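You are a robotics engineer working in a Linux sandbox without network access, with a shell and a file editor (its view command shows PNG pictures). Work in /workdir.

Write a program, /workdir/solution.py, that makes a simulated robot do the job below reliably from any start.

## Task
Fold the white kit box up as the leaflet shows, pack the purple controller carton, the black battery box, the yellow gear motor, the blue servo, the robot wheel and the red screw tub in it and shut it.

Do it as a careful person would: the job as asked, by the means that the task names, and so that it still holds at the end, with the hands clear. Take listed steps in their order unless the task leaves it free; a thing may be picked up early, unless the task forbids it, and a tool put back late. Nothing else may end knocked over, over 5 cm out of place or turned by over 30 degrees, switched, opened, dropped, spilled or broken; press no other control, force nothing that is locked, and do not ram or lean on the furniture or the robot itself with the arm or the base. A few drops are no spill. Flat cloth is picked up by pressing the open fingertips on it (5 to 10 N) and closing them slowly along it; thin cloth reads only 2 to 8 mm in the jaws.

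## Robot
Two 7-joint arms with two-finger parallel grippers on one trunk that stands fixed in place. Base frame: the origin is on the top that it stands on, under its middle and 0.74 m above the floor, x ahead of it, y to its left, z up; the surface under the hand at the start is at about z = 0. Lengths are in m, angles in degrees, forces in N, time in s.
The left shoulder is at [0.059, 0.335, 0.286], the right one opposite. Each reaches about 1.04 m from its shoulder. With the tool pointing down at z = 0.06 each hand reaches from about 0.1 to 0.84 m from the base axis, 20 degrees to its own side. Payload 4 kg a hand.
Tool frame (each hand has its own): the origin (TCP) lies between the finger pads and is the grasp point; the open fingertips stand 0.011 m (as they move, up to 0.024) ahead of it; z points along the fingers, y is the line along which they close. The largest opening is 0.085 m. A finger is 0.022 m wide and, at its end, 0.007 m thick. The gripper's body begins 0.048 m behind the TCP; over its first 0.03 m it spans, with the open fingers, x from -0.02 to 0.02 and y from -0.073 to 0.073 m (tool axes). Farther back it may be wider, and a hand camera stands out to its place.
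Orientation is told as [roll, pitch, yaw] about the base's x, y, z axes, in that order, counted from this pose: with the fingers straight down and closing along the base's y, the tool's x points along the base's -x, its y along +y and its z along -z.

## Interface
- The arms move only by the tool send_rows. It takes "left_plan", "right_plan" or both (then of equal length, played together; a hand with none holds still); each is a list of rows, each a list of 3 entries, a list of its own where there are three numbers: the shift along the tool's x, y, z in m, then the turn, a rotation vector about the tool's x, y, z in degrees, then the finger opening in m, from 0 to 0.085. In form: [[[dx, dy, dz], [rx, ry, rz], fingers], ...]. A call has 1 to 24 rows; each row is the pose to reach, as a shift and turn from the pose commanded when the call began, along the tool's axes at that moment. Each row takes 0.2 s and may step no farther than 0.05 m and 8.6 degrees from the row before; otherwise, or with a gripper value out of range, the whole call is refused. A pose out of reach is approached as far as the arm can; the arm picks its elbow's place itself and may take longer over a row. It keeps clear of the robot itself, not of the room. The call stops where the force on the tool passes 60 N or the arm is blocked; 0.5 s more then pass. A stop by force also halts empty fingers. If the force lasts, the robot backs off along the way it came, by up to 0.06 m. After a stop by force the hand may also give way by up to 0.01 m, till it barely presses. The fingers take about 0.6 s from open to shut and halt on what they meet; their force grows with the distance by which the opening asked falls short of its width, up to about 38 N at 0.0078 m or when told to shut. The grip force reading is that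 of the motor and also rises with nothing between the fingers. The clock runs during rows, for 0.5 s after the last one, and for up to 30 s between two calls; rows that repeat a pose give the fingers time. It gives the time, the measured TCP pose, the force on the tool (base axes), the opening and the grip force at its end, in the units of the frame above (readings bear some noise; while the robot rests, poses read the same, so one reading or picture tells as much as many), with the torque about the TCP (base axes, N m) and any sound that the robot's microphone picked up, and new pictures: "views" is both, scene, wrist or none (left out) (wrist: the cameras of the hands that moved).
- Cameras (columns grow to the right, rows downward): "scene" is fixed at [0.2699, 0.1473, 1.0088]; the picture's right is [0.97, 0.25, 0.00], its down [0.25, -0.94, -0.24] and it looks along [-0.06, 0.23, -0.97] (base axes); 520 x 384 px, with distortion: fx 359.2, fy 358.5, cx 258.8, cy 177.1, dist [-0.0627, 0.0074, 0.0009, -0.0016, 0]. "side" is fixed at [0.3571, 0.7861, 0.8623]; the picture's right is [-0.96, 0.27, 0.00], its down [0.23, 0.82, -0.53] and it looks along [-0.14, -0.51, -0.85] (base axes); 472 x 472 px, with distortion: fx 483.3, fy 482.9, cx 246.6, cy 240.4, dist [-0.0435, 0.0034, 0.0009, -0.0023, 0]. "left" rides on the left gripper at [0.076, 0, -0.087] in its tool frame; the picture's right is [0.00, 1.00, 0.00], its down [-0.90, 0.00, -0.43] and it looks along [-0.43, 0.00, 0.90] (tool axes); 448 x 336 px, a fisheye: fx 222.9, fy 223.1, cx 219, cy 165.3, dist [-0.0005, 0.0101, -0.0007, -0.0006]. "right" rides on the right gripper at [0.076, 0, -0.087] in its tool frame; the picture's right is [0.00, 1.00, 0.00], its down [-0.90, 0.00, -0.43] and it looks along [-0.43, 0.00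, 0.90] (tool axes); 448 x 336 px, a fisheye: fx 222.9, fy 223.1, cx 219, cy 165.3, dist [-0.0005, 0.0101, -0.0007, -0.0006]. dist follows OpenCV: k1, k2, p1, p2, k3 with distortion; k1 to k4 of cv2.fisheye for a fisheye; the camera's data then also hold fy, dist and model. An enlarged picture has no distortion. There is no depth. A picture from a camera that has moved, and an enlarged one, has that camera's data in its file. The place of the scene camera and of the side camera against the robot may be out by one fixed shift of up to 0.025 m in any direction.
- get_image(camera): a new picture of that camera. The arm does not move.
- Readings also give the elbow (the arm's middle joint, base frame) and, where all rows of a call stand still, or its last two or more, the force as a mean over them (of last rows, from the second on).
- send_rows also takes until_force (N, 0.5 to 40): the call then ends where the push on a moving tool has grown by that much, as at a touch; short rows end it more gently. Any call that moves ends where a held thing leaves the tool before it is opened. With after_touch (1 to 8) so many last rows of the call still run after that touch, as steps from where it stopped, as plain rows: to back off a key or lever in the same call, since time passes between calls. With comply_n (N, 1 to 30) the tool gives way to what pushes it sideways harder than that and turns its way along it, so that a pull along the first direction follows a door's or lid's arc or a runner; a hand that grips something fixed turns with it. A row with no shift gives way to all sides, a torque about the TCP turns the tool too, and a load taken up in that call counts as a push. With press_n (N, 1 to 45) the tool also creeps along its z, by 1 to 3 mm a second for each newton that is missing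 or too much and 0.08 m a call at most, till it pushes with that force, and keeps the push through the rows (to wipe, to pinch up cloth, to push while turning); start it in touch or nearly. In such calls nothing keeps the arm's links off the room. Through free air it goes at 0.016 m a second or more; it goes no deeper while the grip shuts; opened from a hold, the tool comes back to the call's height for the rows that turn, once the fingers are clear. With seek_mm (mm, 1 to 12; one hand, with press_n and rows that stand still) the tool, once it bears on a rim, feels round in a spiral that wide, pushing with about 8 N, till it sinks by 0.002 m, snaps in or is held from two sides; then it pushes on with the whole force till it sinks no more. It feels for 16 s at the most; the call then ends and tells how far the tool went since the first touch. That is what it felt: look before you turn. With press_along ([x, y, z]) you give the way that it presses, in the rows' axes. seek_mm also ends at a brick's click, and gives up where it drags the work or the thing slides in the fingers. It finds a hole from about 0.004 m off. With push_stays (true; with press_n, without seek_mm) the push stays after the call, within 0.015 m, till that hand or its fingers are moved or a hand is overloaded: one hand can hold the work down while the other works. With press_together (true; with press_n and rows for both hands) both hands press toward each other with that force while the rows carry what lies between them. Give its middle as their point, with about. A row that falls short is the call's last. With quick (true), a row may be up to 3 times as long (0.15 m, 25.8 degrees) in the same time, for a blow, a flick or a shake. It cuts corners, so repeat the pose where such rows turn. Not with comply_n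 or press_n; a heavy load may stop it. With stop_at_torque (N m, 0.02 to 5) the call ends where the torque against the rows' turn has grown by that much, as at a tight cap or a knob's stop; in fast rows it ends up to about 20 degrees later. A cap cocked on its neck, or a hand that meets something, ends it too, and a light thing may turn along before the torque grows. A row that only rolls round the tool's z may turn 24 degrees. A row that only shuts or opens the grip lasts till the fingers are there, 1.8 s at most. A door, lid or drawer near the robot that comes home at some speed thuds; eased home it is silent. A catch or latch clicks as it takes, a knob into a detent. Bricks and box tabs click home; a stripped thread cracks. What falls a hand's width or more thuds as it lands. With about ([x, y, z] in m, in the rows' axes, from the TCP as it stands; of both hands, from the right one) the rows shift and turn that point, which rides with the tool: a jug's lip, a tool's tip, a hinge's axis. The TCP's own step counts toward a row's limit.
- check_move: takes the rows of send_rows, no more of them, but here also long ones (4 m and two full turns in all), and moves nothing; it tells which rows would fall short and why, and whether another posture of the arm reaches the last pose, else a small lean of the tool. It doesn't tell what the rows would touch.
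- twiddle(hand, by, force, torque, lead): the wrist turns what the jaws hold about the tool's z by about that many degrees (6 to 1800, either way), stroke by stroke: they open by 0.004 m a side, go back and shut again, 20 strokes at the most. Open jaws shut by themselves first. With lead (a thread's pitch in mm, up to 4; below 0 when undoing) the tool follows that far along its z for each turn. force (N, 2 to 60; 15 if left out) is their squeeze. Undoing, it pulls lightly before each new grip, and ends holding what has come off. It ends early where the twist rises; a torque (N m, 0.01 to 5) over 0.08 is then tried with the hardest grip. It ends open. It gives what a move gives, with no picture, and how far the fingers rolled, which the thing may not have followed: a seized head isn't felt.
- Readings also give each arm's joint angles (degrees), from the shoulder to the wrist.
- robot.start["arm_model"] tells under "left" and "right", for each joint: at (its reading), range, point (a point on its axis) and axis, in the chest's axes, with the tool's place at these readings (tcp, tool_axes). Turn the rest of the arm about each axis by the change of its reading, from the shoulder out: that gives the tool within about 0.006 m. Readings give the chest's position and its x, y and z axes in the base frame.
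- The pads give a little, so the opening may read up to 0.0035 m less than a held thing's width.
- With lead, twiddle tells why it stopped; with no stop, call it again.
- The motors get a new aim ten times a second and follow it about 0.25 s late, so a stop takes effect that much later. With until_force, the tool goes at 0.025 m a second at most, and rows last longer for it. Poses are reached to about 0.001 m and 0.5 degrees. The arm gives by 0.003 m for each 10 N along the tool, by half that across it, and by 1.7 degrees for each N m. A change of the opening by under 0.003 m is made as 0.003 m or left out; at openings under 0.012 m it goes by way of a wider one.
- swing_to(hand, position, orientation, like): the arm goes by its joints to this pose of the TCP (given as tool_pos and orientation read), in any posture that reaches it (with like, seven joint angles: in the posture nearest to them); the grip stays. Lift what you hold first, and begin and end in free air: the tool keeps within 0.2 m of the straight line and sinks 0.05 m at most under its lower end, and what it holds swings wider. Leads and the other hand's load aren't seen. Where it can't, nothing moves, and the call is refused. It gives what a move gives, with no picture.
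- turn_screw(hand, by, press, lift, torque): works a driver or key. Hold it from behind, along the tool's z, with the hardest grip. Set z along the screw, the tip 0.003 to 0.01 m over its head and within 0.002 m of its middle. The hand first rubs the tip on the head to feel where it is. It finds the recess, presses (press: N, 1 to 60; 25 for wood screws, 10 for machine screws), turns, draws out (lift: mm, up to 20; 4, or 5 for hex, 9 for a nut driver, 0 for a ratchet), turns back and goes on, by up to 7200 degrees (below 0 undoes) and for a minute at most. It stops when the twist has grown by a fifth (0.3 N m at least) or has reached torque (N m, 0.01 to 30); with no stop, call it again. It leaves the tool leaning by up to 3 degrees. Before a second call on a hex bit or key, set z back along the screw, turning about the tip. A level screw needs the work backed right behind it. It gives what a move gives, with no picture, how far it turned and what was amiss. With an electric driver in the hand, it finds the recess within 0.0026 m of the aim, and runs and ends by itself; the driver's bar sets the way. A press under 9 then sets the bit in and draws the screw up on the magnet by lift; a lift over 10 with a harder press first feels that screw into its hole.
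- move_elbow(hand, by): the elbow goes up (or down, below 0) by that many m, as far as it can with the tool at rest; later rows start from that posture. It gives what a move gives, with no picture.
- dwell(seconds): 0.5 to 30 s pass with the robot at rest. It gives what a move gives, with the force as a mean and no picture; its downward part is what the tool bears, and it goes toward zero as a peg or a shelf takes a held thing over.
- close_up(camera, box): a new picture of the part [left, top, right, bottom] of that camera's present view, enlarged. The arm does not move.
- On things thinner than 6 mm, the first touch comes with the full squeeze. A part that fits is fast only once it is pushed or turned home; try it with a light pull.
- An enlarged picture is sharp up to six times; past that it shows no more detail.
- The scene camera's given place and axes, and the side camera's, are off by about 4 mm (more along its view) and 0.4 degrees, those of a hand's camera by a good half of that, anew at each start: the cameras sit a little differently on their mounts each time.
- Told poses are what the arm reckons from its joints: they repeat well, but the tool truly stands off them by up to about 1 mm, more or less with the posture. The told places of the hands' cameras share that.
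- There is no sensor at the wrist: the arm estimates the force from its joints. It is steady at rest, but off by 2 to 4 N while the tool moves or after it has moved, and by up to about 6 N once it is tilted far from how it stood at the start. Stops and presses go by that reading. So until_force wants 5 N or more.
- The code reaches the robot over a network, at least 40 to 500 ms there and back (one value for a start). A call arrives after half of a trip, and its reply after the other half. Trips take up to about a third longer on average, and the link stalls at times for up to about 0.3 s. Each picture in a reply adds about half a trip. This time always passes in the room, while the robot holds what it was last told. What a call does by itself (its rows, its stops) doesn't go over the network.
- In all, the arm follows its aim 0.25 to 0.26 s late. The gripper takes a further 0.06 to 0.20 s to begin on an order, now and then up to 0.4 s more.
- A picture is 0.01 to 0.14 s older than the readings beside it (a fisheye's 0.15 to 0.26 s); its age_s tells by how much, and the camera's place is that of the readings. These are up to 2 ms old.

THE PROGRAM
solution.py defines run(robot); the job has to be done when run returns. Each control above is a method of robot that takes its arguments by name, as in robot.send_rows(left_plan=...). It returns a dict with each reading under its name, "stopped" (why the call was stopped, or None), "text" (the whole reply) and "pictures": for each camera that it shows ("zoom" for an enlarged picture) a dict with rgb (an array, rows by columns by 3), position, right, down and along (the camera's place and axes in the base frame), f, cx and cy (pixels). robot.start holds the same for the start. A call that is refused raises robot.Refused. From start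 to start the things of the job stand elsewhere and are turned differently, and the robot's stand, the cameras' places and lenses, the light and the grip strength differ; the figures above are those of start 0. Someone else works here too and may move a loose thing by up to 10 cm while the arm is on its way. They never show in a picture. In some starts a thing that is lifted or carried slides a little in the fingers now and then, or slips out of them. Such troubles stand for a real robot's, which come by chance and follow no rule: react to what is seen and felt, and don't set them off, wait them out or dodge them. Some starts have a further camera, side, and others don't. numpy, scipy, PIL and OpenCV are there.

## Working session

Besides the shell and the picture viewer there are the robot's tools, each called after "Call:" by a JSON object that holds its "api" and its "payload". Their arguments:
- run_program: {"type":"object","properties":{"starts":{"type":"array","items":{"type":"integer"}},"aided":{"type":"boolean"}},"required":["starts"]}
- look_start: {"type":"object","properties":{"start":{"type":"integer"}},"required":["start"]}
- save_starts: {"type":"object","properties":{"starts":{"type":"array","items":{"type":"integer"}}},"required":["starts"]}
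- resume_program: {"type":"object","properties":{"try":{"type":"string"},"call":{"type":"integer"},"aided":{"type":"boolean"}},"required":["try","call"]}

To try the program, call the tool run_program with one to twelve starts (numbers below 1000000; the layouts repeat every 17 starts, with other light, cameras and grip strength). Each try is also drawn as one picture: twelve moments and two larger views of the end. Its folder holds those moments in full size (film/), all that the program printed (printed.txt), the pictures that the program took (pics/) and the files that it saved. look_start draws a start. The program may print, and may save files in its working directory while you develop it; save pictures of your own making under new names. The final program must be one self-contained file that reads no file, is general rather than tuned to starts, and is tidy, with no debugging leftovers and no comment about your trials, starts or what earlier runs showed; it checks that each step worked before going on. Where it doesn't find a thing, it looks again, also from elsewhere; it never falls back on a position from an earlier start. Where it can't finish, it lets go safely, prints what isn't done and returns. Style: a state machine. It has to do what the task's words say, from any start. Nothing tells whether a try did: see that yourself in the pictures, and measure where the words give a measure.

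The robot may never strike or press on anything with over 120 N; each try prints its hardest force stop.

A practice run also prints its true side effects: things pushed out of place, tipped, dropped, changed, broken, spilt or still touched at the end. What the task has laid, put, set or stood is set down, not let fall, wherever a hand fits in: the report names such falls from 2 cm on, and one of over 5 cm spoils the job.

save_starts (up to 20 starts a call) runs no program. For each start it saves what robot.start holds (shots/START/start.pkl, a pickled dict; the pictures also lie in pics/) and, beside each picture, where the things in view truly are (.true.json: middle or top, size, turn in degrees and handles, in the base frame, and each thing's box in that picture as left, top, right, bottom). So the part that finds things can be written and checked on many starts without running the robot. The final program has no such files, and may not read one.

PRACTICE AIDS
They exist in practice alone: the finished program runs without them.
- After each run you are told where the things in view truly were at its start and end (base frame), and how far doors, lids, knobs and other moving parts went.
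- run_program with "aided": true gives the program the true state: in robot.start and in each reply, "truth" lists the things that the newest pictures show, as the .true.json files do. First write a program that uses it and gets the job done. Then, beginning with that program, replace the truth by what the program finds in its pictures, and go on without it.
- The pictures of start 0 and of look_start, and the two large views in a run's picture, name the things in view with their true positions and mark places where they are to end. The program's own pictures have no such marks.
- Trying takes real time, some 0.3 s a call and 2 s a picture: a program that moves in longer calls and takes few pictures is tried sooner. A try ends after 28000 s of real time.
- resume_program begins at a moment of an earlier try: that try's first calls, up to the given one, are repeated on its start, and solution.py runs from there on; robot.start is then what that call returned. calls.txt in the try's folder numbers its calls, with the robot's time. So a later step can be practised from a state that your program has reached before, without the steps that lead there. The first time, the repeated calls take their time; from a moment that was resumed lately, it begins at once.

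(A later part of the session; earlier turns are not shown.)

```bash
cd /workdir && grep -n "def " src/50_job.py
```

```text
10:def item_block(name, frame):
19:    def __init__(self, robot):
28:    def run(self):
42:    def box(self):
46:    def folds(self):
49:    def stages(self):
52:    def bring(self, choices, frame):
55:    def play(self, choice, *parts, **options):
59:    def touched(self, shift):
63:    def shun(self, choice):
68:    def go_and_see(self, target, distance, hands=HANDS):
86:    def see_box(self, *hands):
103:    def still_there(self, planned, *hands):
107:    def learn_room(self, views):
113:    def survey(self):
129:    def choose(self):
155:    def slide(self):
183:    def drag(self, choice, way, goal):
201:    def fold(self):
231:    def hold_down(self, hand, press, planned):
241:    def lock(self):
262:    def shut(self):
272:    def check(self):
302:    def seek(self):
323:    def unseen(self):
326:    def other_things(self, name):
330:    def pick_plan(self, name, hand, leans, by_its_ends=False):
337:    def place_plan(self, grip, joints):
341:    def fetch(self):
353:    def unblock(self):
364:    def take(self, pick):
395:    def holding(self):
403:    def set_down(self, way):
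414:    def stow(self):
435:    def take_stock(self, name):
441:    def inside(self, name):
444:    def packed(self, name):
453:    def put_back(self):
469:    def count(self):
484:    def recover(self):
497:    def lift_hands(self):
507:    def lift(self, hand, aside):
518:    def give_up(self):
528:def run(robot):
```

```bash
cd /workdir && cat src/50_job.py
```

```text
# ---------------------------------------------------------------- the state machine

MOST_TRIES, MOST_SLIDES, MOST_TROUBLES = 7, 9, 14
CLEAR_VOTE, FOLDED_EAR_WIDTH, LEAST_GRIP, LEAST_HOLD = 120, 0.0052, 0.009, 3

# A thing in a hand: the tool's lean, the thing's measures as it is held, and where it was taken.
Grip = collections.namedtuple("Grip", "hand lean kind origin")


def item_block(name, frame):
    kind = KINDS[name]
    half, top = vec(kind.length, kind.width, 0) / 2, kind.height + TRAY_FLOOR
    return Post(*frame.origin[:2], half[0], 0, top) if kind.round else Block(frame, -half, half + Z * top)


class Job:
    """Each state is a method that does its part and returns the next state."""

    def __init__(self, robot):
        self.robot, self.planner = robot, Planner(robot.start)
        self.hands = Hands(robot, self.planner)
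        self.eyes, self.placer = Eyes(robot, self.hands), Placer(self.planner)
        self.todo, self.tries = list(itertools.chain(*STAGES)), collections.Counter()
        self.step = self.plan = self.unchecked = self.failed = self.pinched = None
        self.held = self.last_place = self.overlooked = None
        self.slides, self.troubles, self.sights, self.stowed = 0, 0, [], set()

    def run(self):
        state = self.survey
        while state:
            try:
                state = state()
            except (Trouble, self.robot.Refused) as trouble:
                print(f"{self.step or 'looking round'}: {trouble}")
                self.troubles += 1
                state = self.recover if self.troubles <= MOST_TROUBLES else None
        print("Not done: " + ", ".join(self.todo) if self.todo else "The box is folded, packed and shut.")

    # ---- what the states share

    @property
    def box(self):
        return self.eyes.tracker.box

    @property
    def folds(self):
        return self.eyes.tracker.folds

    def stages(self):
        return [names for names in ([name for name in stage if name in self.todo] for stage in STAGES) if names]

    def bring(self, choices, frame):
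        self.hands.bring(choices, frame, standing_blocks(self.box, self.folds))

    def play(self, choice, *parts, **options):
        """Make a stroke on the box, or some of its parts."""
        self.hands.follow({choice.hand: choice.stroke.placed(self.box).poses(*parts)}, **options)

    def touched(self, shift):
        self.eyes.tracker.loosen(shift, 2.0)
        self.sights = []

    def shun(self, choice):
        """Make the step in another way, or elsewhere, the next time."""
        self.placer.failures[self.step].append(self.box)
        self.planner.shunned[choice.hand].append(choice.joints[0])

    def go_and_see(self, target, distance, hands=HANDS):
        """Take a hand's camera to a new view of a place; gives the pictures, those of the fixed cameras too."""
        choices = []
        for hand in hands:
            blockers = np.r_[POLE_SPHERES, BASE_SPHERES, np.c_[self.hands.spheres(OTHER[hand])[0], ARM_RADII]]
            earlier = [axes for other, axes in self.sights if other == hand or len(hands) > 1]
            options = viewpoints(target, distance, self.hands.aim[hand].width, earlier, blockers)
            options.avoiding(standing_blocks(self.box, self.folds), allowance=-0.02)
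            survey = self.planner.survey(hand, options, Frame(), self.hands.joints())
            gaps = gap_between(survey.spheres, self.hands.spheres(OTHER[hand]), ARM_RADII)[:, 0]
            choices += [choice._replace(price=choice.price + 0.008 * (gap < 0.03)) for choice, gap in zip(survey, gaps)]
        choice = max(choices, key=lambda c: merit(c.room, c.price), default=None)
        if not choice:
            return self.eyes.look(*hands, *self.eyes.fixed)
        self.sights.append((choice.hand, choice.stroke.axes[0]))
        self.bring([choice], Frame())
        return self.eyes.look(choice.hand, *self.eyes.fixed)

    def see_box(self, *hands):
        """Make sure of the box's place, from where the hands are or else from better places.

        Where a stroke has failed, the creases are weighed anew: what is half folded may spring out at any time."""
        sprung = None
        if self.failed in self.todo:
            sprung = outcomes(self.failed) + [{}]
            self.eyes.expect(sprung, CLEAR_VOTE)
        verdict = self.eyes.follow_box(self.eyes.look(*hands, *self.eyes.fixed[:1]), sprung)
        for attempt in range(4):
            if verdict != "lost" and self.eyes.tracker.doubt() < 0.0022:
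                return attempt == 0
            verdict = self.eyes.follow_box(self.go_and_see(self.box.origin, 0.4), sprung, 0.16 + 0.2 * attempt)
        if verdict == "lost":
            raise Trouble("the box is not to be found")
        return False

    def still_there(self, planned, *hands):
        """A last look with the hands in place; true if the plan holds."""
        return self.see_box(*hands) and apart(planned, self.box, FLOOR_CORNERS) < 0.008

    def learn_room(self, views):
        self.planner.things = self.eyes.obstacles(views)
        self.placer.table, self.placer.tray = self.eyes.table, self.eyes.tray

    # ---- the states

    def survey(self):
        """Find everything, and let each hand's camera see the blank from two sides, which shows how it is mounted."""
        eyes = self.eyes
        views = eyes.look(*eyes.fixed, *HANDS)
        for _ in range(2):
            eyes.find_all(views)
            self.learn_room(views)
            left, right = (self.go_and_see(self.box(Y * 0.06), 0.42, (hand,)) for hand in HANDS)
            views += left[:1] + right
        if eyes.follow_box(left[:1] + right, reach=0.3) != "seen":
            raise Trouble("the blank is not to be found")
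        far_end = np.sign((self.box.origin - eyes.tray.origin) @ eyes.table.frame.axes[:, 0])
        views += self.go_and_see(eyes.table.frame(X * far_end * (eyes.table.half[0] - 0.25)), 0.5)
        self.learn_room(views)
        return self.choose

    def choose(self):
        """Take the roomiest step of those that are due, or make room."""
        if self.held:
            return self.stow
        if not self.todo:
            return None
        due = self.stages()[0]
        self.step = due[0]
        if any(self.tries[name] >= MOST_TRIES for name in due) or self.slides > MOST_SLIDES:
            return self.give_up
        if self.step in KINDS and self.unseen():
            return self.seek
        for name in set(due) & set(KINDS):
            self.placer.pickups[name] = [(hand, lean) for hand, lean in itertools.product(HANDS, GRIP_LEANS)
                                         if self.pick_plan(name, hand, (lean,))]
        if self.step in KINDS and not any(self.placer.pickups[name] for name in due):
            return self.unblock
        steps, plan_for = [Step(name, self.folds, self.tries[name]) for name in due], self.placer.plan
        plans = {step.name: plan_for(step, self.box, self.hands.joints()) or plan_for(step, self.box) for step in steps}
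        plans = {name: plan for name, plan in plans.items() if plan and plan[0] > GOOD_MERIT - 0.006 * self.slides}
        if not plans:
            return self.slide
        self.step = max(plans, key=lambda name: plans[name][0] - 0.01 * self.tries[name])
        self.plan = plans[self.step]
        return self.fetch if self.step in KINDS else self.fold

    def slide(self):
        """Move the box over the table: by a standing wall, or while it is flat with a pressing fingertip."""
        self.slides += 1
        planned = self.box
        move = self.placer.move(planned, self.folds, self.stages(), self.hands.joints())
        if not move:
            self.placer.ease()
            return self.choose
        frames, choice = move
        if apart(frames[-1], self.placer.goal, FLOOR_CORNERS) > 0.01:
            self.slides -= 0.7
        hand, stroke = choice.hand, choice.stroke
        self.bring([choice], planned)
        if not self.still_there(planned, hand):
            return self.choose
        way = stroke.placed(self.box).poses()
        self.touched(0.004)
        if "wall" in stroke.note:
            self.hands.follow({hand: way[1:] + way[-1:] * 2})
            for frame in (frames[1:][i:i + 12] for i in range(0, len(frames) - 1, 12)):
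                self.hands.follow({hand: [stroke.placed(f).poses()[-1]._replace(pace=0.015) for f in frame]})
                self.eyes.tracker.put_box(frame[-1], 0.004)
            self.hands.follow({hand: stroke.placed(frames[-1]).poses()[-2::-1]})
        else:
            self.drag(choice, way, frames[-1].origin)
        self.see_box(hand)
        return self.choose

    def drag(self, choice, way, goal):
        """The fingertip slips on the card, so look how far the card has followed and go on, unless the fingers jam."""
        hand, pressing = choice.hand, way[-1]._replace(load=STEADYING_FORCE)
        left = DRAG_SLIP * np.linalg.norm(goal - self.box.origin)
        self.hands.follow({hand: way[1:-1] + [pressing]})
        for _ in range(3):
            rest = goal - self.box.origin
            length = min(np.linalg.norm(rest), left)
            if length < 0.004:
                break
            pressing, left = pressing._replace(position=pressing.position + unit(rest) * length), left - length
            if not self.hands.follow({hand: [pressing]}, may_stop=True, until_force=JAMMING_FORCE):
                self.planner.shunned[hand].append(choice.joints[0])
                break
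            self.eyes.tracker.put_box(Frame(self.box.origin + unit(rest) * length / DRAG_SLIP, self.box.axes), 0.008)
            self.eyes.follow_box(self.eyes.look(hand, *self.eyes.fixed))
        self.hands.shift(hand, Z * (HOVER + 0.005), 0.02)

    def fold(self):
        """One hand presses the card down, where the step needs that, and the other makes the stroke."""
        planned, (_, worker, holder) = self.box, self.plan
        choices = [choice for choice in (worker, holder) if choice]
        self.bring(choices, planned)
        if not self.still_there(planned, *(choice.hand for choice in choices)):
            self.tries[self.step] += 0.5
            return self.choose
        self.tries[self.step] += 1
        press = holder and holder.stroke.placed(self.box).poses()
        if holder and not self.hold_down(holder.hand, press, planned):
            self.shun(holder)
            self.hands.shift(holder.hand, Z * 0.02, SLOW)
            self.hands.follow({holder.hand: press[:1]})
            self.touched(0.006)
            self.see_box(*HANDS)
            return self.choose
        self.unchecked, self.pinched, self.hands.clicks = self.step, None, 0
        if self.step in ("inner wall", "lid"):
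            return self.shut if self.step == "lid" else self.lock
        if self.step in EARS:
            self.play(worker, "fold")
            self.pinched = self.hands.width(worker.hand)
            self.play(worker, "leave")
        else:
            self.play(worker)
        if holder:
            self.hands.follow({holder.hand: press[-2::-1]})
        return self.check

    def hold_down(self, hand, press, planned):
        """Press on the card; true if the hand bears on it and the other hand's camera sees it where it was."""
        unloaded = self.hands.force(hand)[2]
        stopped = not self.hands.follow({hand: press[1:4]}, may_stop=True)
        if stopped or self.hands.force(hand)[2] < unloaded + LEAST_HOLD:
            return False
        self.touched(0.0007)
        lost = self.eyes.follow_box(self.eyes.look(OTHER[hand])) == "lost" and self.tries[self.step] < 2
        return not lost and apart(planned, self.box, FLOOR_CORNERS) < 0.012

    def lock(self):
        """While the jaws hold the two walls together, the other hand presses on their top, till both tabs click."""
        hands, (_, worker, holder) = self.hands, self.plan
        for parts, slack in ((["straddle"], 0.006), (["tuck", "squeeze"], 0.02)):
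            self.play(worker, *parts)
            if hands.width(worker.hand) > hands.aim[worker.hand].width + slack:
                raise Trouble("the inner wall has not gone down between the jaws")
        self.play(holder, "cross", "hover")
        for attempt in range(3):
            if attempt:
                self.play(holder, "hover")
                self.play(worker, "release", "squeeze")
            self.play(worker, "ease")
            self.play(holder, "touch")
            self.play(holder, "seat", may_stop=True)
            if hands.clicks >= 2:
                break
        for choice, part in ((worker, "release"), (holder, "touch"), (worker, "leave"), (holder, "leave")):
            self.play(choice, part)
        return self.check

    def shut(self):
        """The front hand lets go of the wall and tucks the flap in, while the rear hand brings the lid down."""
        _, rear, front = self.plan
        for choice, part in ((rear, "lay_over"), (front, "wait"), (rear, "lower"), (front, "push")):
            self.play(choice, part)
        self.hands.follow({choice.hand: choice.stroke.placed(self.box).poses("guide") for choice in (rear, front)})
        self.play(front, "leave")
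        self.play(rear, "press", "leave")
        return self.check

    def check(self):
        """See what the stroke has done to the creases."""
        name, eyes, possible = self.unchecked, self.eyes, outcomes(self.unchecked)
        good = np.array([made(name, {**self.folds, **outcome}) for outcome in possible])
        clicked, verdicts = self.hands.clicks >= 2, set()
        felt = (self.pinched or 0) > FOLDED_EAR_WIDTH if name in EARS else name == "inner wall" and clicked
        self.touched(0.003 if self.plan[2] else 0.008)
        eyes.expect(possible, 1 + 2 * CLEAR_VOTE * felt)
        for attempt in range(4):
            crease = self.box(PANELS[name].crease * (0.5, 0.7, 0))
            views = self.go_and_see(crease, 0.36) if attempt else eyes.look(*HANDS, *eyes.fixed)
            verdict = eyes.follow_box(views, possible, 0.16 + 0.05 * attempt)
            verdicts.add(verdict)
            lead = abs(eyes.votes[good].max() - eyes.votes[~good].max())
            exact = name in EARS + ("inner wall",) or eyes.tracker.doubt(name) < 2.5
            if verdict != "lost" and lead > CLEAR_VOTE and exact and eyes.tracker.doubt() < 0.0022:
                break
        if "seen" not in verdicts:
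            raise Trouble("the box is not to be made out")
        self.unchecked, self.slides = None, 0
        worked = good[eyes.votes.argmax()] if name in ("inner wall", "lid") else made(name, self.folds)
        if worked and (name != "inner wall" or clicked or self.tries[name] >= 3):
            self.todo.remove(name)
            eyes.tracker.fasten(LOCKED if name == "inner wall" else {})
        else:
            self.failed = name
            self.shun(self.plan[1])
            self.hands.set_jaws(self.plan[1].hand, WIDEST)
        return self.choose

    def seek(self):
        """Look for the things that are still to be packed: where they should be, then all over the table.

        One that was set down in the box and is nowhere else is only hidden there."""
        eyes, table = self.eyes, self.eyes.table
        likely = (self.last_place, eyes.tray.origin, self.box.origin)
        places = [(place, 0.3, 0.24) for place in likely if place is not None]
        places += [(table.frame(X * share * table.half[0]), 0.45, 2.0) for share in (0, 0.6, -0.6)]
        for target, distance, reach in places:
            if self.unseen():
                views = self.go_and_see(target, distance)
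                for name in self.unseen():
                    if eyes.find_item(name, views, target, reach):
                        self.take_stock(name)
        for name in self.unseen():
            self.tries[name] += 2
            if name in self.stowed:
                self.stowed.remove(name)
                self.todo.remove(name)
        return self.choose if set(self.todo) & set(KINDS) else self.count

    def unseen(self):
        return [name for name in KINDS if name in self.todo and name not in self.eyes.items]

    def other_things(self, name):
        packed = {other: self.box @ slot_of(KINDS[other]) for other in KINDS if other not in self.todo}
        return [item_block(other, frame) for other, frame in {**self.eyes.items, **packed}.items() if other != name]

    def pick_plan(self, name, hand, leans, by_its_ends=False):
        item, options = self.eyes.items[name], pick_strokes(KINDS[name], leans, by_its_ends)
        obstacles = self.other_things(name) + standing_blocks(self.box, self.folds)
        gaps = clearance(obstacles, item(options.spheres), HAND_RADII).min(1)
        options.room = np.minimum(options.room, 2 * gaps + 0.012)
        return self.planner.without("tray").alone(options, item, self.hands.joints(), (hand,))

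    def place_plan(self, grip, joints):
        options = stowing_strokes(grip.kind, (grip.lean,), self.folds)
        return self.planner.alone(options, self.box, {grip.hand: joints}, (grip.hand,))

    def fetch(self):
        """Take the next thing up, in a way in which it can be put into the box."""
        pairs = []
        for hand, lean in self.placer.pickups[self.step]:
            pick = self.pick_plan(self.step, hand, (lean,))
            place = self.place_plan(Grip(hand, lean, KINDS[self.step], None), pick.joints[-1])
            if place:
                pairs.append((merit(min(pick.room, place.room), pick.price + place.price), pick))
        if not pairs:
            return self.slide
        return self.stow if self.take(max(pairs, key=lambda pair: pair[0])[1]) else self.choose

    def unblock(self):
        """No finger gets down beside the things that are left: take one by its ends and set it apart."""
        for name, hand in itertools.product(self.stages()[0], HANDS):
            pick = self.pick_plan(name, hand, GRIP_LEANS, by_its_ends=True)
            if pick:
                self.step = name
                return self.put_back if self.take(pick) else self.choose
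        self.tries[self.step] += 1
        del self.eyes.items[self.step]
        return self.slide

    def take(self, pick):
        """Take a thing up, with a look from above and one from close by, since it may be moved; true if it is held."""
        name, eyes, hands, hand = self.step, self.eyes, self.hands, pick.hand
        kind, planned = KINDS[name], eyes.items.pop(name)
        self.last_place = planned.origin
        self.tries[name] += 0.5
        self.bring([pick], planned)
        seen = eyes.find_item(name, eyes.look(hand), planned.origin, 0.14)
        if not seen and self.overlooked != name:
            self.overlooked = name
            return False
        found, self.overlooked = eyes.items.setdefault(name, planned), None
        item = Frame(found.origin, planned.axes @ turn(Z, 0.0 if kind.round else wrap(found.yaw - planned.yaw, 180)))
        if apart(planned, item, np.r_[[X, -X]] * kind.length / 2) > min(0.6 * pick.room, 0.02):
            return False
        way = pick.stroke.placed(item).poses()
        hands.follow({hand: way[:2]})
        eyes.find_item(name, eyes.look(hand), item.origin, 0.14)
        moved = np.linalg.norm(eyes.items.pop(name).origin - item.origin) > 0.008 and self.tries[name] < 2.5
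        if not moved and hands.feel_down(hand, way[2]) < 0.006:
            hands.follow({hand: way[3:]})
            hands.set_jaws(hand, 0.0)
            if LEAST_GRIP < hands.width(hand) < way[2].width - 0.002:
                facing = Frame(item.origin, turn(Z, pick.stroke.note["yaw"]) @ item.axes)
                self.held = Grip(hand, pick.stroke.note["lean"], kind._replace(width=hands.width(hand)), facing)
                hands.shift(hand, Z * HOVER, 0.02)
                return True
        hands.set_jaws(hand, way[0].width)
        hands.follow({hand: way[:1]})
        return False

    def holding(self):
        """Whether the thing is still between the fingers; if not, it should lie about under them."""
        hand = self.held.hand
        self.last_place = self.hands.pose(hand).position * (1, 1, 0)
        if self.hands.width(hand) < LEAST_GRIP:
            self.held = None
        return bool(self.held)

    def set_down(self, way):
        """Lower the held thing till it stands and let it go; False, with it still held, if it met something high up."""
        hand, hands = self.held.hand, self.hands
        hands.follow({hand: way[:2]})
        stands = hands.feel_down(hand, way[2]) < 0.028 and self.holding()
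        if stands:
            self.held = None
            hands.set_jaws(hand, hands.width(hand) + 0.008)
        hands.follow({hand: [way[-1]._replace(width=hands.aim[hand].width)]})
        return stands

    def stow(self):
        """Set the held thing down in its place in the box, and see that it stands there."""
        name, planned, grip = self.step, self.box, self.held
        if not self.holding():
            return self.choose
        place = self.place_plan(grip, self.hands.joints()[grip.hand])
        if not place or self.tries[name] > MOST_TRIES:
            return self.put_back
        self.bring([place], planned)
        if not self.holding() or not self.still_there(planned, grip.hand):
            return self.choose
        done = self.set_down(place.stroke.placed(self.box).poses())
        self.touched(0.0007 if done else 0.004)
        if not done:
            self.tries[name] += 1
            return self.choose
        self.eyes.items[name], self.slides = self.box @ slot_of(grip.kind), 0
        self.eyes.find_item(name, self.eyes.look(grip.hand), self.last_place, 0.12)
        self.take_stock(name)
        return self.choose if set(self.todo) & set(KINDS) else self.count

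    def take_stock(self, name):
        self.stowed.discard(name)
        if self.packed(name):
            self.stowed.add(name)
            self.todo.remove(name)

    def inside(self, name):
        return (np.abs(self.box.local(self.eyes.items[name].origin)[:2]) < (HALF_X - 0.01, HALF_Y - 0.01)).all()

    def packed(self, name):
        """Whether a thing lies in the box, and either in its own place or where it is better left."""
        kind, item = KINDS[name], self.eyes.items[name]
        if not self.inside(name):
            return False
        askew = not kind.round and abs(wrap(item.yaw - self.box.yaw - 90, 180)) > 20
        placed = not askew and np.linalg.norm(item.origin - self.box((*kind.slot, 0))) < 0.01
        return placed or self.tries[name] > 1.5 or not any(self.pick_plan(name, hand, GRIP_LEANS) for hand in HANDS)

    def put_back(self):
        """Set the held thing down where the tray has most room."""
        grip, others = self.held, self.other_things(self.step)
        spots = self.eyes.tray([(x, y, 0) for x in np.linspace(-0.05, 0.05, 5) for y in np.linspace(-0.08, 0.08, 7)])
        room = np.minimum(clearance(others, spots[:, None]), 0.06)
        room -= 0.05 * np.linalg.norm(spots - grip.origin.origin, axis=1)
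        options = place_strokes(grip.kind, (grip.lean,), Frame(Z * TRAY_FLOOR))
        for spot in [*spots[np.argsort(-room)[:4]], grip.origin.origin]:
            frame = Frame(spot, grip.origin.axes)
            choice = self.planner.without("tray").alone(options, frame, self.hands.joints(), (grip.hand,))
            if choice:
                self.bring([choice], frame)
                if self.set_down(choice.stroke.placed(frame).poses()) or not self.held:
                    return self.choose
        raise Trouble("there is no place to set the thing down")

    def count(self):
        """See all six things in the box before it is shut."""
        missing = [name for name in KINDS if name in self.stowed]
        for _ in range(3):
            if missing:
                views = self.go_and_see(self.box.origin, 0.3)
                self.eyes.follow_box(views)
                missing = [name for name in missing
                           if not (self.eyes.find_item(name, views[:1], self.box.origin, 0.11) and self.inside(name))]
        for name in missing:
            self.eyes.items.pop(name, None)
            self.tries[name] += 1
        self.todo += missing
        return self.choose

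    def recover(self):
        """Let go of the card, lift the hands clear and see how things stand."""
        if self.troubles == MOST_TROUBLES:
            return self.give_up
        self.lift_hands()
        if not self.step:
            return self.survey
        if self.unchecked:
            return self.check
        self.touched(0.004)
        self.see_box(*HANDS)
        return self.choose

    def lift_hands(self):
        """The hand that holds the card down goes last; one that is hemmed in tries again, edging to its own side."""
        holder = self.plan and self.plan[2]
        waiting = [OTHER[holder.hand], holder.hand] if holder else list(HANDS)
        for edging in (0.0, 0.0, 0.1):
            for hand in list(waiting):
                with contextlib.suppress(Trouble, self.robot.Refused):
                    self.lift(hand, Y * edging * ARM_FOOT[hand][1])
                    waiting.remove(hand)

    def lift(self, hand, aside):
        """Open the jaws a little, unless they hold a thing to pack, and draw the hand off the card."""
        hands, aim = self.hands, self.hands.aim[hand]
        if not (self.held and self.held.hand == hand):
            hands.set_jaws(hand, min(hands.width(hand) + 0.02, WIDEST))
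        if aim.position[2] < HOVER + 0.04:
            way = 2 * Z - aim.axes[:, 2]
            hands.shift(hand, way / way[2] * (HOVER + 0.05 - aim.position[2]) + aside, EASY, may_stop=True)
        elif clearance(standing_blocks(self.box, {**self.folds, "back wall": 60}), aim.position[None]) < 0.1:
            hands.shift(hand, aside - 0.04 * aim.axes[:, 2], EASY, may_stop=True)

    def give_up(self):
        """Set down what is held, right where it is, and lift the hands clear."""
        if self.held:
            hand, aim, self.held = self.held.hand, self.hands.aim[self.held.hand], None
            with contextlib.suppress(Trouble, self.robot.Refused):
                self.hands.feel_down(hand, aim._replace(position=aim.position * (1, 1, 0) + Z * 0.025, pace=0.02))
        self.lift_hands()
        return None


def run(robot):
    Job(robot).run()
```

```bash
cd /workdir && cat src/20_planner.py
```

```text
# ---------------------------------------------------------------- arms and their planning

UPPER_ARM, FOREARM, WRIST_TO_TCP = 0.4208, 0.3143, 0.3095
ARM_FOOT = {"left": (0.06, 0.33), "right": (0.06, -0.33)}
SHOULDER_Z = 0.286
JOINT_LIMITS = np.radians([175, 126, 175, 145, 175, 117, 175])
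JOINT_GIVE, TOOL_GIVE = vec(1.1, 1.2, 0.75, 0.9, 0, 0, 0) / 1000, 0.00027
FINGER_HALF_WIDTH, FINGER_THICKNESS, WIDEST = 0.011, 0.007, 0.085
FAST, EASY, SLOW, CREEP = 0.04, 0.012, 0.005, 0.003
MAST = Frame((0, 0, 0.115), turn(Y, -15.6))
POLE = [Post(0, 0, 0.047, 0, 0.085), Block(MAST, vec(-0.019, -0.019, 0), vec(0.019, 0.022, 1.0)),
        Block(Frame(), vec(-0.115, -0.035, 0.07), vec(0.055, 0.03, 0.115))]
ARM_BASE = {hand: [Post(x, y, 0.049, 0, 0.2), Post(x, y, 0.068, 0.2, 0.335)] for hand, (x, y) in ARM_FOOT.items()}
STAND = POLE + ARM_BASE["left"] + ARM_BASE["right"]

# The hand and wrist as spheres in the tool's frame: x, y, z, radius.
HAND_BODY = np.array([
    (0, 0, -0.088, 0.036), (0, 0, -0.12, 0.041), (0, 0, -0.155, 0.042), (0, 0, -0.195, 0.042),
    (0, 0, -0.235, 0.043), (0, 0, -0.272, 0.046), (0, 0, -WRIST_TO_TCP, 0.056), (0.082, 0, -0.095, 0.024),
    (0.062, -0.028, -0.15, 0.023), (0.062, 0.028, -0.15, 0.023), (-0.046, 0, -0.108, 0.024)])
TIPS = 4
UPPER_STEPS, FORE_STEPS = np.linspace(0.25, 1, 6), np.linspace(0.18, 0.84, 5)
LIMB_RADII = np.r_[0.076, 0.075, 0.06, 0.052, 0.052, 0.066, np.full(5, 0.048)]
HAND_RADII = np.r_[np.repeat([0.009, 0.011, 0.014, 0.019, 0.017], 2), HAND_BODY[:, 3]]
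ARM_RADII = np.r_[HAND_RADII, LIMB_RADII]


def tip_ahead(width):
    """How far the fingertips stand ahead of the TCP at this opening."""
    sine = (width / 2 - 0.0057) / 0.0575
    return 0.011 + 0.0575 * (np.sqrt(1 - sine * sine) - 0.7654)


def hand_spheres(position, axes, width):
    """Centres of the hand's spheres; the first TIPS of them are the fingertips."""
    width = np.asarray(width, float)
    half, tip, opening = width / 2, tip_ahead(width), width / WIDEST
    finger = [(half + 0.002, tip - 0.009), (half + 0.004, tip - 0.024), (half + 0.013, tip - 0.042),
              (half * 0.6 + 0.024, tip - 0.062), (0.049 + 0.007 * opening, -0.064 - 0.02 * opening)]
    local = np.stack([np.stack([0 * y, s * y, z], -1) for y, z in finger for s in (-1, 1)], -2)
    body = np.broadcast_to(HAND_BODY[:, :3], width.shape + (len(HAND_BODY), 3))
    return np.concatenate([local, body], -2) @ np.swapaxes(axes, -1, -2) + position[..., None, :]


def limb_spheres(shoulder, elbow, wrist):
    upper = shoulder + UPPER_STEPS[:, None] * (elbow - shoulder)[..., None, :]
    fore = elbow[..., None, :] + FORE_STEPS[:, None] * (wrist - elbow)[..., None, :]
    return np.concatenate([upper, fore], -2)


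def gap_between(spheres, others, other_radii):
    """The least distance of each arm posture (spheres) from a cloud of other spheres."""
    a, b = spheres.reshape(-1, 3).astype(np.float32), others.reshape(-1, 3).astype(np.float32)
    squares = (a * a).sum(1)[:, None] + (b * b).sum(1) - 2 * a @ b.T
    reach = np.resize(other_radii, len(b)).astype(np.float32)
    nearest = (np.sqrt(np.maximum(squares, 0)) - reach).min(1)
    return (nearest.reshape(spheres.shape[:-1]) - ARM_RADII).min(-1)


def signed_angle(a, b, axis):
    return np.arctan2(dot(np.cross(a, b), axis), dot(a, b))


class Arm:
    """Kinematics of one arm."""

    def __init__(self, hand, start):
        model, chest = start["arm_model"][hand], np.array(start["chest position"])
        self.hand, self.shoulder = hand, vec(*ARM_FOOT[hand], SHOULDER_Z)
        self.zero, self.points = np.radians(model["at"]), np.array(model["point"]) + chest
        self.pivots, self.tcp = unit(np.array(model["axis"])), np.array(model["tcp"]) + chest
        self.tool = Rotation.from_matrix(np.array(model["tool_axes"]).T).as_matrix()
        twist = -np.sign(self.pivots[0, 2])
        self.signs = vec(twist, 1, twist, 1, twist, 1, twist)

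    def forward(self, joints):
        """TCP, tool axes and each joint's point and axis for rows of joint angles."""
        count = len(joints)
        axes, shift, points, pivots = np.tile(np.eye(3), (count, 1, 1)), np.zeros((count, 3)), [], []
        for point, pivot, angles in zip(self.points, self.pivots, (joints - self.zero).T):
            points.append(axes @ point + shift)
            pivots.append(axes @ pivot)
            axes = axes @ Rotation.from_rotvec(angles[:, None] * pivot).as_matrix()
            shift = points[-1] - axes @ point
        return axes @ self.tcp + shift, axes @ self.tool, np.stack(points, 1), np.stack(pivots, 1)

    def give(self, joints):
        """How far the tool yields for each newton (3 by 3) in this posture."""
        tcp, _, points, pivots = (a[0] for a in self.forward(joints[None]))
        levers = np.cross(pivots, tcp - points).T
        return (levers * JOINT_GIVE) @ levers.T + TOOL_GIVE * np.eye(3)

    def spheres(self, joints, width):
        position, axes, points, _ = self.forward(joints)
        return np.concatenate([hand_spheres(position, axes, np.full(len(joints), width)),
                               limb_spheres(self.shoulder, points[:, 3], points[:, 5])], -2)

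    def posture(self, wrist, axes, swivel):
        """Near joint angles and the elbow's place, for an elbow turned so far from its highest place."""
        span = np.linalg.norm(wrist - self.shoulder, axis=-1, keepdims=True)
        line, reach = unit(wrist - self.shoulder), np.clip(span, 0.15, UPPER_ARM + FOREARM - 1e-3)
        side = unit(np.cross(Z, line))
        out = np.cos(swivel)[..., None] * np.cross(line, side) + np.sin(swivel)[..., None] * side
        along = (UPPER_ARM ** 2 - FOREARM ** 2 + reach ** 2) / (2 * reach)
        elbow = self.shoulder + along * line + np.sqrt(np.maximum(UPPER_ARM ** 2 - along ** 2, 0)) * out
        upper, fore, tool = unit(elbow - self.shoulder), unit(wrist - elbow), axes[..., 2]
        pivot4 = unit(np.cross(upper, fore))
        pivot2, pivot6 = unit(np.cross(Z, upper)), unit(np.cross(fore, tool))
        pivot2 = pivot2 * np.where(dot(pivot2, pivot4) < -0.3, -1, 1)[..., None]
        pivot6 = pivot6 * np.where(dot(pivot6, pivot4) < -0.3, -1, 1)[..., None]
        return self.signs * np.stack([
            np.arctan2(pivot2[..., 0], pivot2[..., 1]), signed_angle(Z, upper, pivot2),
            signed_angle(pivot2, pivot4, upper), signed_angle(upper, fore, pivot4),
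            signed_angle(pivot4, pivot6, fore), signed_angle(fore, tool, pivot6),
            signed_angle(pivot6, -axes[..., 1], tool)], -1), elbow

    def inverse(self, position, axes, swivel):
        """For ways of poses: near joint angles, the limbs' spheres and the room left in the joints (as a length).

        The elbow drifts from its first swivel as it does in rows, where the joints move as little as they can."""
        wrist = position - axes[..., 2] * WRIST_TO_TCP
        joints, elbow = self.posture(wrist, axes, swivel)
        for _ in range(min(joints.shape[1] - 1, 2)):
            swing = wrap(self.posture(wrist, axes, swivel + 0.05)[0] - joints, 2 * np.pi) / 0.05
            swing, steps = (swing[:, 1:] + swing[:, :-1]) / 2, wrap(np.diff(joints, axis=1), 2 * np.pi)
            swivel = swivel + np.pad(np.cumsum(-dot(swing, steps) / dot(swing, swing), 1), ((0, 0), (1, 0)))
            joints, elbow = self.posture(wrist, axes, swivel)
        room = ((JOINT_LIMITS - np.abs(joints)) * (0.1, 0.1, 0.1, 0.2, 0.1, 0.15, 0.09)).min(-1)
        room = np.minimum(room, UPPER_ARM + FOREARM - 0.008 - np.linalg.norm(wrist - self.shoulder, axis=-1))
        room = np.minimum(room, 0.1 * (joints[..., 5] * np.sign(joints[..., :1, 5]) - 0.2))
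        return joints, limb_spheres(self.shoulder, elbow, wrist), room

    def refine(self, joints, position, axes):
        """The joint angles next to these that reach the pose exactly."""
        for _ in range(8):
            tcp, tool, points, pivots = (a[0] for a in self.forward(joints[None]))
            error = np.r_[position - tcp, 0.3 * Rotation.from_matrix(axes @ tool.T).as_rotvec()]
            jacobian = np.r_[np.cross(pivots, tcp - points).T, 0.3 * pivots.T]
            joints = joints + jacobian.T @ np.linalg.solve(jacobian @ jacobian.T + 2e-4 * np.eye(6), error)
        return joints


def in_parts(**parts):
    """The rows of named parts in one list, and each part's slice of it."""
    ends = dict(zip(parts, itertools.accumulate(map(len, parts.values()))))
    return sum(parts.values(), []), {name: slice(ends[name] - len(rows), ends[name]) for name, rows in parts.items()}


class Stroke:
    """A way for the fingertips: rows of x, y, z, opening, pace (m a row) and, where it bears down, the force;
    the tool's axes for all rows or for each; in the note, among other things, the slices of its named parts."""

    def __init__(self, rows, axes, price=0.0, **note):
        self.rows = np.array([(*row, 0.0)[:6] for row in rows], float)
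        self.axes, self.price, self.note = np.broadcast_to(axes, (len(rows), 3, 3)), price, note

    def placed(self, frame):
        return Stroke(np.c_[frame(self.rows[:, :3]), self.rows[:, 3:]], frame.axes @ self.axes, self.price, **self.note)

    @property
    def positions(self):
        return self.rows[:, :3] - tip_ahead(self.rows[:, 3:4]) * self.axes[:, :, 2]

    def poses(self, *parts):
        poses = [Pose(p, axes, *row[3:]) for p, axes, row in zip(self.positions, self.axes, self.rows)]
        return [pose for part in parts for pose in poses[self.note[part]]] if parts else poses

    def key_rows(self, apart=0.03):
        """The rows that stand for the whole way."""
        marks, keys = np.c_[self.rows[:, :4], 0.1 * self.axes[:, :, 2]], {0, len(self.rows) - 1}
        while True:
            distance = np.linalg.norm(marks[:, None] - marks[sorted(keys)], axis=-1).min(1)
            if distance.max() < apart:
                return sorted(keys)
            keys.add(int(distance.argmax()))


Pose = collections.namedtuple("Pose", "position axes width pace load", defaults=[FAST, 0.0])


class Options:
    """Strokes of one kind in the frame of the work, stacked for trying them all at once."""

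    def __init__(self, strokes):
        keys = strokes[0].key_rows()
        self.strokes = np.array(strokes, object)
        self.positions = np.array([stroke.positions[keys] for stroke in strokes])
        self.axes = np.array([stroke.axes[keys] for stroke in strokes])
        self.prices = np.array([stroke.price for stroke in strokes])
        self.spheres = hand_spheres(self.positions, self.axes, [stroke.rows[keys, 3] for stroke in strokes])
        self.room = (self.spheres[..., TIPS + 2:, 2] - HAND_RADII[TIPS + 2:]).min((1, 2)) + 0.012

    def avoiding(self, obstacles, keys=slice(None), allowance=0.016, weight=1):
        """Take obstacles into account that keep their place in the frame of the work."""
        gap = clearance(obstacles, self.spheres[:, keys], HAND_RADII)
        self.room = np.minimum(self.room, weight * gap.min(1) + allowance)
        return self

    def over(self, table, frame):
        """The options whose fingertips come down well within the table."""
        backed = copy.copy(self)
        backed.room = np.minimum(self.room, -table.distance(frame(self.spheres[:, 1:, 0]) * (1, 1, 0)).max(1) - 0.006)
        return backed

    def thinned(self, count):
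        """A few of the options that differ most from each other."""
        good = np.flatnonzero(self.room > LEAST_ROOM)
        marks = self.spheres[good, -1][:, [0, 16, 17]].reshape(len(good), 9)
        chosen, distance = [], 1.0 - self.prices[good]
        while len(chosen) < min(count, len(good)):
            chosen.append(np.argmax(distance - 4 * self.prices[good]))
            distance = np.minimum(distance, np.linalg.norm(marks - marks[chosen[-1]], axis=1))
        few, index = copy.copy(self), good[chosen]
        for name in ("strokes", "positions", "axes", "prices", "spheres", "room"):
            setattr(few, name, getattr(self, name)[index])
        return few

    def carried(self, frames):
        """The options in the base frame, with their last pose taken along through frames and lifted off there."""
        moving = copy.copy(self)
        parts = [(frames[0], slice(None)), *((frame, slice(-1, None)) for frame in frames[1:]), (frames[-1], slice(1))]
        moving.positions = np.concatenate([frame(self.positions[:, part]) for frame, part in parts], 1)
        moving.axes = np.concatenate([frame.axes @ self.axes[:, part] for frame, part in parts], 1)
        moving.spheres = np.concatenate([frame(self.spheres[:, part]) for frame, part in parts], 1)
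        return moving


ENOUGH_ROOM, SWING_ROOM, LEAST_ROOM, HIGHEST_HAND = 0.03, 0.022, 0.008, 0.82
SWIVELS = np.radians([0, -18, 18, -38, 38])

# A stroke (in the frame of the work) as one arm can follow it.
Choice = collections.namedtuple("Choice", "hand stroke joints spheres room price")


def merit(room, price):
    return np.minimum(room, ENOUGH_ROOM) - price


class Survey:
    """The choices that one arm has, the best first."""

    def __init__(self, hand, *columns):
        self.hand, self.columns = hand, columns
        self.strokes, self.joints, self.spheres, self.room, self.price = columns

    def __len__(self):
        return len(self.room)

    def __getitem__(self, i):
        return Choice(self.hand, *(column[i] for column in self.columns))

    def only(self, index):
        return Survey(self.hand, *(column[index] for column in self.columns))

    def spread(self, most, apart):
        """The first choices that differ clearly in fingertip, wrist, camera or elbow."""
        marks = self.spheres[:, -1, [0, 16, 17, len(HAND_RADII) + 5]] * np.array([1, 1, 0.6, 0.5])[:, None]
        marks = np.concatenate([marks, self.spheres[:, 1, [0, 16]]], 1)
        free, chosen = np.ones(len(marks), bool), []
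        while free.any() and len(chosen) < most:
            chosen.append(np.argmax(free))
            free &= np.linalg.norm(marks - marks[chosen[-1]], axis=-1).max(-1) > apart
        return self.only(chosen)

    def partner(self, other):
        """The choice that goes best with one of the other arm, and the merit of the two."""
        gap = gap_between(self.spheres, other.spheres, ARM_RADII).min(1) - 0.008
        merits = merit(np.minimum(np.minimum(self.room, other.room), gap), self.price + other.price)
        return merits.max(), self[merits.argmax()]


class Planner:
    """Chooses hands, leans and elbows that keep clear of the room and of each other."""

    def __init__(self, start):
        self.arms = {hand: Arm(hand, start) for hand in HANDS}
        self.things, self.shunned = {}, {hand: [] for hand in HANDS}
        self.random = np.random.default_rng(0)

    def without(self, *names):
        """The same planner, blind to things that are to be touched."""
        other = copy.copy(self)
        other.things = {name: thing for name, thing in self.things.items() if name not in names}
        return other

    @property
    def room(self):
        return list(self.things.values())

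    def round_arm(self, hand):
        """All that stands still round an arm, apart from its own base."""
        return self.room + POLE + ARM_BASE[OTHER[hand]]

    def survey(self, hand, options, frame, joints_now=None):
        """All that one arm can do of the options."""
        index = np.flatnonzero(options.room > LEAST_ROOM)
        hands = frame(options.spheres[index])
        room = np.minimum(options.room[index], clearance(self.room + STAND, hands, HAND_RADII).min(1, initial=1))
        keep = room > LEAST_ROOM
        count = len(SWIVELS)
        index, hands, room = (np.repeat(a[keep], count, 0) for a in (index, hands, room))
        swivel = np.tile(SWIVELS, len(index) // count)
        joints, limbs, slack = self.arms[hand].inverse(
            frame(options.positions[index]), frame.axes @ options.axes[index], swivel[:, None])
        jumps = np.abs(np.diff(joints, axis=1)).max((1, 2), initial=0)
        room = np.minimum(room, np.minimum(slack.min(1, initial=1), 0.1 * (1.1 - jumps)))
        keep = room > LEAST_ROOM
        index, hands, room, swivel, joints, limbs = (a[keep] for a in (index, hands, room, swivel, joints, limbs))
        room = np.minimum(room, clearance(self.round_arm(hand), limbs, LIMB_RADII).min(1, initial=1))
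        price = options.prices[index] + 0.004 * np.abs(swivel)
        if joints_now is not None:
            price = price + 0.002 * np.abs(joints[:, 0] - joints_now[hand]).max(-1, initial=0)
            for posture in self.shunned[hand]:
                price = price + 0.01 * np.exp(-np.sum((joints[:, 0] - posture) ** 2, -1) / 0.6)
        order = np.argsort(-merit(room, price))
        survey = Survey(hand, options.strokes[index], joints, np.concatenate([hands, limbs], -2), room, price)
        return survey.only(order[room[order] > LEAST_ROOM])

    def alone(self, options, frame, joints_now=None, hands=HANDS):
        """The best way for a single hand, or None."""
        surveys = [self.survey(hand, options, frame, joints_now) for hand in hands]
        return max((survey[0] for survey in surveys if survey), key=lambda c: merit(c.room, c.price), default=None)

    def together(self, work, hold, frame, joints_now=None, tries=8):
        """The best working and holding hand for a step: (merit, worker, holder), or None."""
        best = None
        for hand in HANDS:
            workers = self.survey(hand, work, frame, joints_now)
            if not workers:
                continue
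            holders = self.survey(OTHER[hand], hold, frame, joints_now)
            if not holders:
                continue
            workers, holders = (survey.spread(25 * tries, 0.02) for survey in (workers, holders))
            for worker in workers.spread(tries, 0.07):
                if best and merit(worker.room, worker.price) < best[0]:
                    break
                holder = holders.partner(worker)[1]
                value, worker = workers.partner(holder)
                if value + worker.price + holder.price > LEAST_ROOM and (not best or value > best[0]):
                    best = (value, worker, holder)
        return best

    def gaps(self, hand, joints, width, obstacles, other):
        """How much room an arm has in each of some postures."""
        spheres = self.arms[hand].spheres(joints, width)
        gripper, upper_arm = spheres[:, :len(HAND_RADII)], spheres[:, len(HAND_RADII):len(HAND_RADII) + 4]
        own = np.linalg.norm(gripper[:, :, None] - upper_arm[:, None], axis=-1) - HAND_RADII[:, None] - LIMB_RADII[3]
        return np.minimum.reduce([
            clearance(self.round_arm(hand) + obstacles, spheres, ARM_RADII), own.min((1, 2)),
            gap_between(spheres, other, ARM_RADII) - 0.008, clearance(ARM_BASE[hand], gripper, HAND_RADII),
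            (spheres[..., 2] - ARM_RADII).min(-1) - 0.02, HIGHEST_HAND - gripper[..., 2].max(-1)])

    def rests(self, hand, joints_now, obstacles, keep_off):
        """Raised postures that are out of the way: the handiest, then those that are farther off."""
        now = joints_now[hand]
        joints = np.radians([(j1, j2, 0, j4, 0, min(180 - j2 - j4, 100), 0) for j1 in range(-160, 161, 16)
                             for j2, j4 in ((-35, 120), (-15, 100), (5, 85), (20, 70))]) + now * np.eye(7)[6]
        gap = self.gaps(hand, joints, WIDEST, obstacles, keep_off)
        apart = gap_between(self.arms[hand].spheres(joints, WIDEST), keep_off, ARM_RADII)
        costs = np.abs(joints - now).max(1) - 6 * np.minimum(gap, 0.08) + 99 * (gap < 0.035)
        picks = dict.fromkeys(np.argmin(costs - 10 * np.minimum(apart, wanted)) for wanted in (0.1, 0.2, 0.35))
        return [joints[i] for i in picks if gap[i] >= 0.035]


class Router:
    """Finds an arm's way between two postures, while the other arm stands still."""

    def __init__(self, planner, hand, start, goal, *scene):
        self.arm, self.random, self.ends = planner.arms[hand], planner.random, np.array([start, goal])
        self.gaps = lambda joints: planner.gaps(hand, joints, *scene)
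        self.end_gaps = self.gaps(self.ends)

    def towards(self, a, b):
        """The last free posture on the straight way from a to b."""
        way = np.linspace(a, b, int(np.abs(b - a).sum() / 0.06) + 3)
        off_ends = np.abs(way[:, None] - self.ends).max(-1)
        blocked = self.gaps(way) < np.minimum((self.end_gaps - 0.003 + 0.04 * off_ends).min(1), SWING_ROOM)
        return way[max(blocked.argmax() - 2, 0)] if blocked.any() else b

    def grow(self, rounds):
        """Grow a tree of postures from each end till the two meet; each posture is kept with its way from the root."""
        trees = [[[end]] for end in self.ends]
        for count in range(rounds):
            end = self.ends[count // 2 % 2]
            aim = end + self.random.uniform(0, 1) * (self.ends.mean(0) - end)
            aim = aim + self.random.normal(0, 0.4 + min(count / 150, 0.8), 7) - 0.15 * vec(0, 1, 0, 1, 0, 0, 0)
            aim, ways = np.clip(aim, 0.12 - JOINT_LIMITS, JOINT_LIMITS - 0.12), []
            aim[3] = max(aim[3], 0.3)
            for tree in trees[::(-1) ** count]:
                way = tree[np.argmin(np.linalg.norm([way[-1] for way in tree] - aim, axis=1))]
                reached = self.towards(way[-1], aim)
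                ways.append(way + [reached])
                if np.abs(reached - way[-1]).max() > 0.08:
                    tree.append(ways[-1])
                met, aim = reached is aim, reached
            if met:
                return (ways[0] + ways[1][-2::-1])[::(-1) ** count]
        return None

    def shortened(self, way):
        for _ in range(40):
            marks = np.r_[0, np.cumsum(np.linalg.norm(np.diff(way, axis=0), axis=1) + 1e-9)]
            cuts = np.sort(np.clip(self.random.uniform(-0.3, 1.3, 2), 0, 1)) * marks[-1]
            a, b = np.array([np.interp(cuts, marks, angles) for angles in np.transpose(way)]).T
            kept = way[:np.sum(marks < cuts[0])] + [a, b] + way[np.sum(marks <= cuts[1]):]
            if len(kept) <= len(way) and self.towards(a, b) is b:
                way = kept
        return way

    def legs(self, a, b):
        """A straight way in parts over which the tool neither strays nor sinks much."""
        tips = self.arm.forward(np.linspace(a, b, 9))[0]
        stray = np.linalg.norm(tips - np.linspace(tips[0], tips[-1], 9), axis=1).max()
        if stray < 0.15 and min(tips[0, 2], tips[-1, 2]) - tips[:, 2].min() < 0.03:
            return [b]
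        return self.legs(a, (a + b) / 2) + self.legs((a + b) / 2, b)

    def route(self, rounds):
        """Postures to swing through, or None."""
        way = list(self.ends)
        if self.end_gaps[1] < 0:
            return None
        if self.towards(*way) is not way[1]:
            way = self.grow(rounds)
            way = way and self.shortened(way)
        return way and [posture for a, b in zip(way, way[1:]) for posture in self.legs(a, b)]
```

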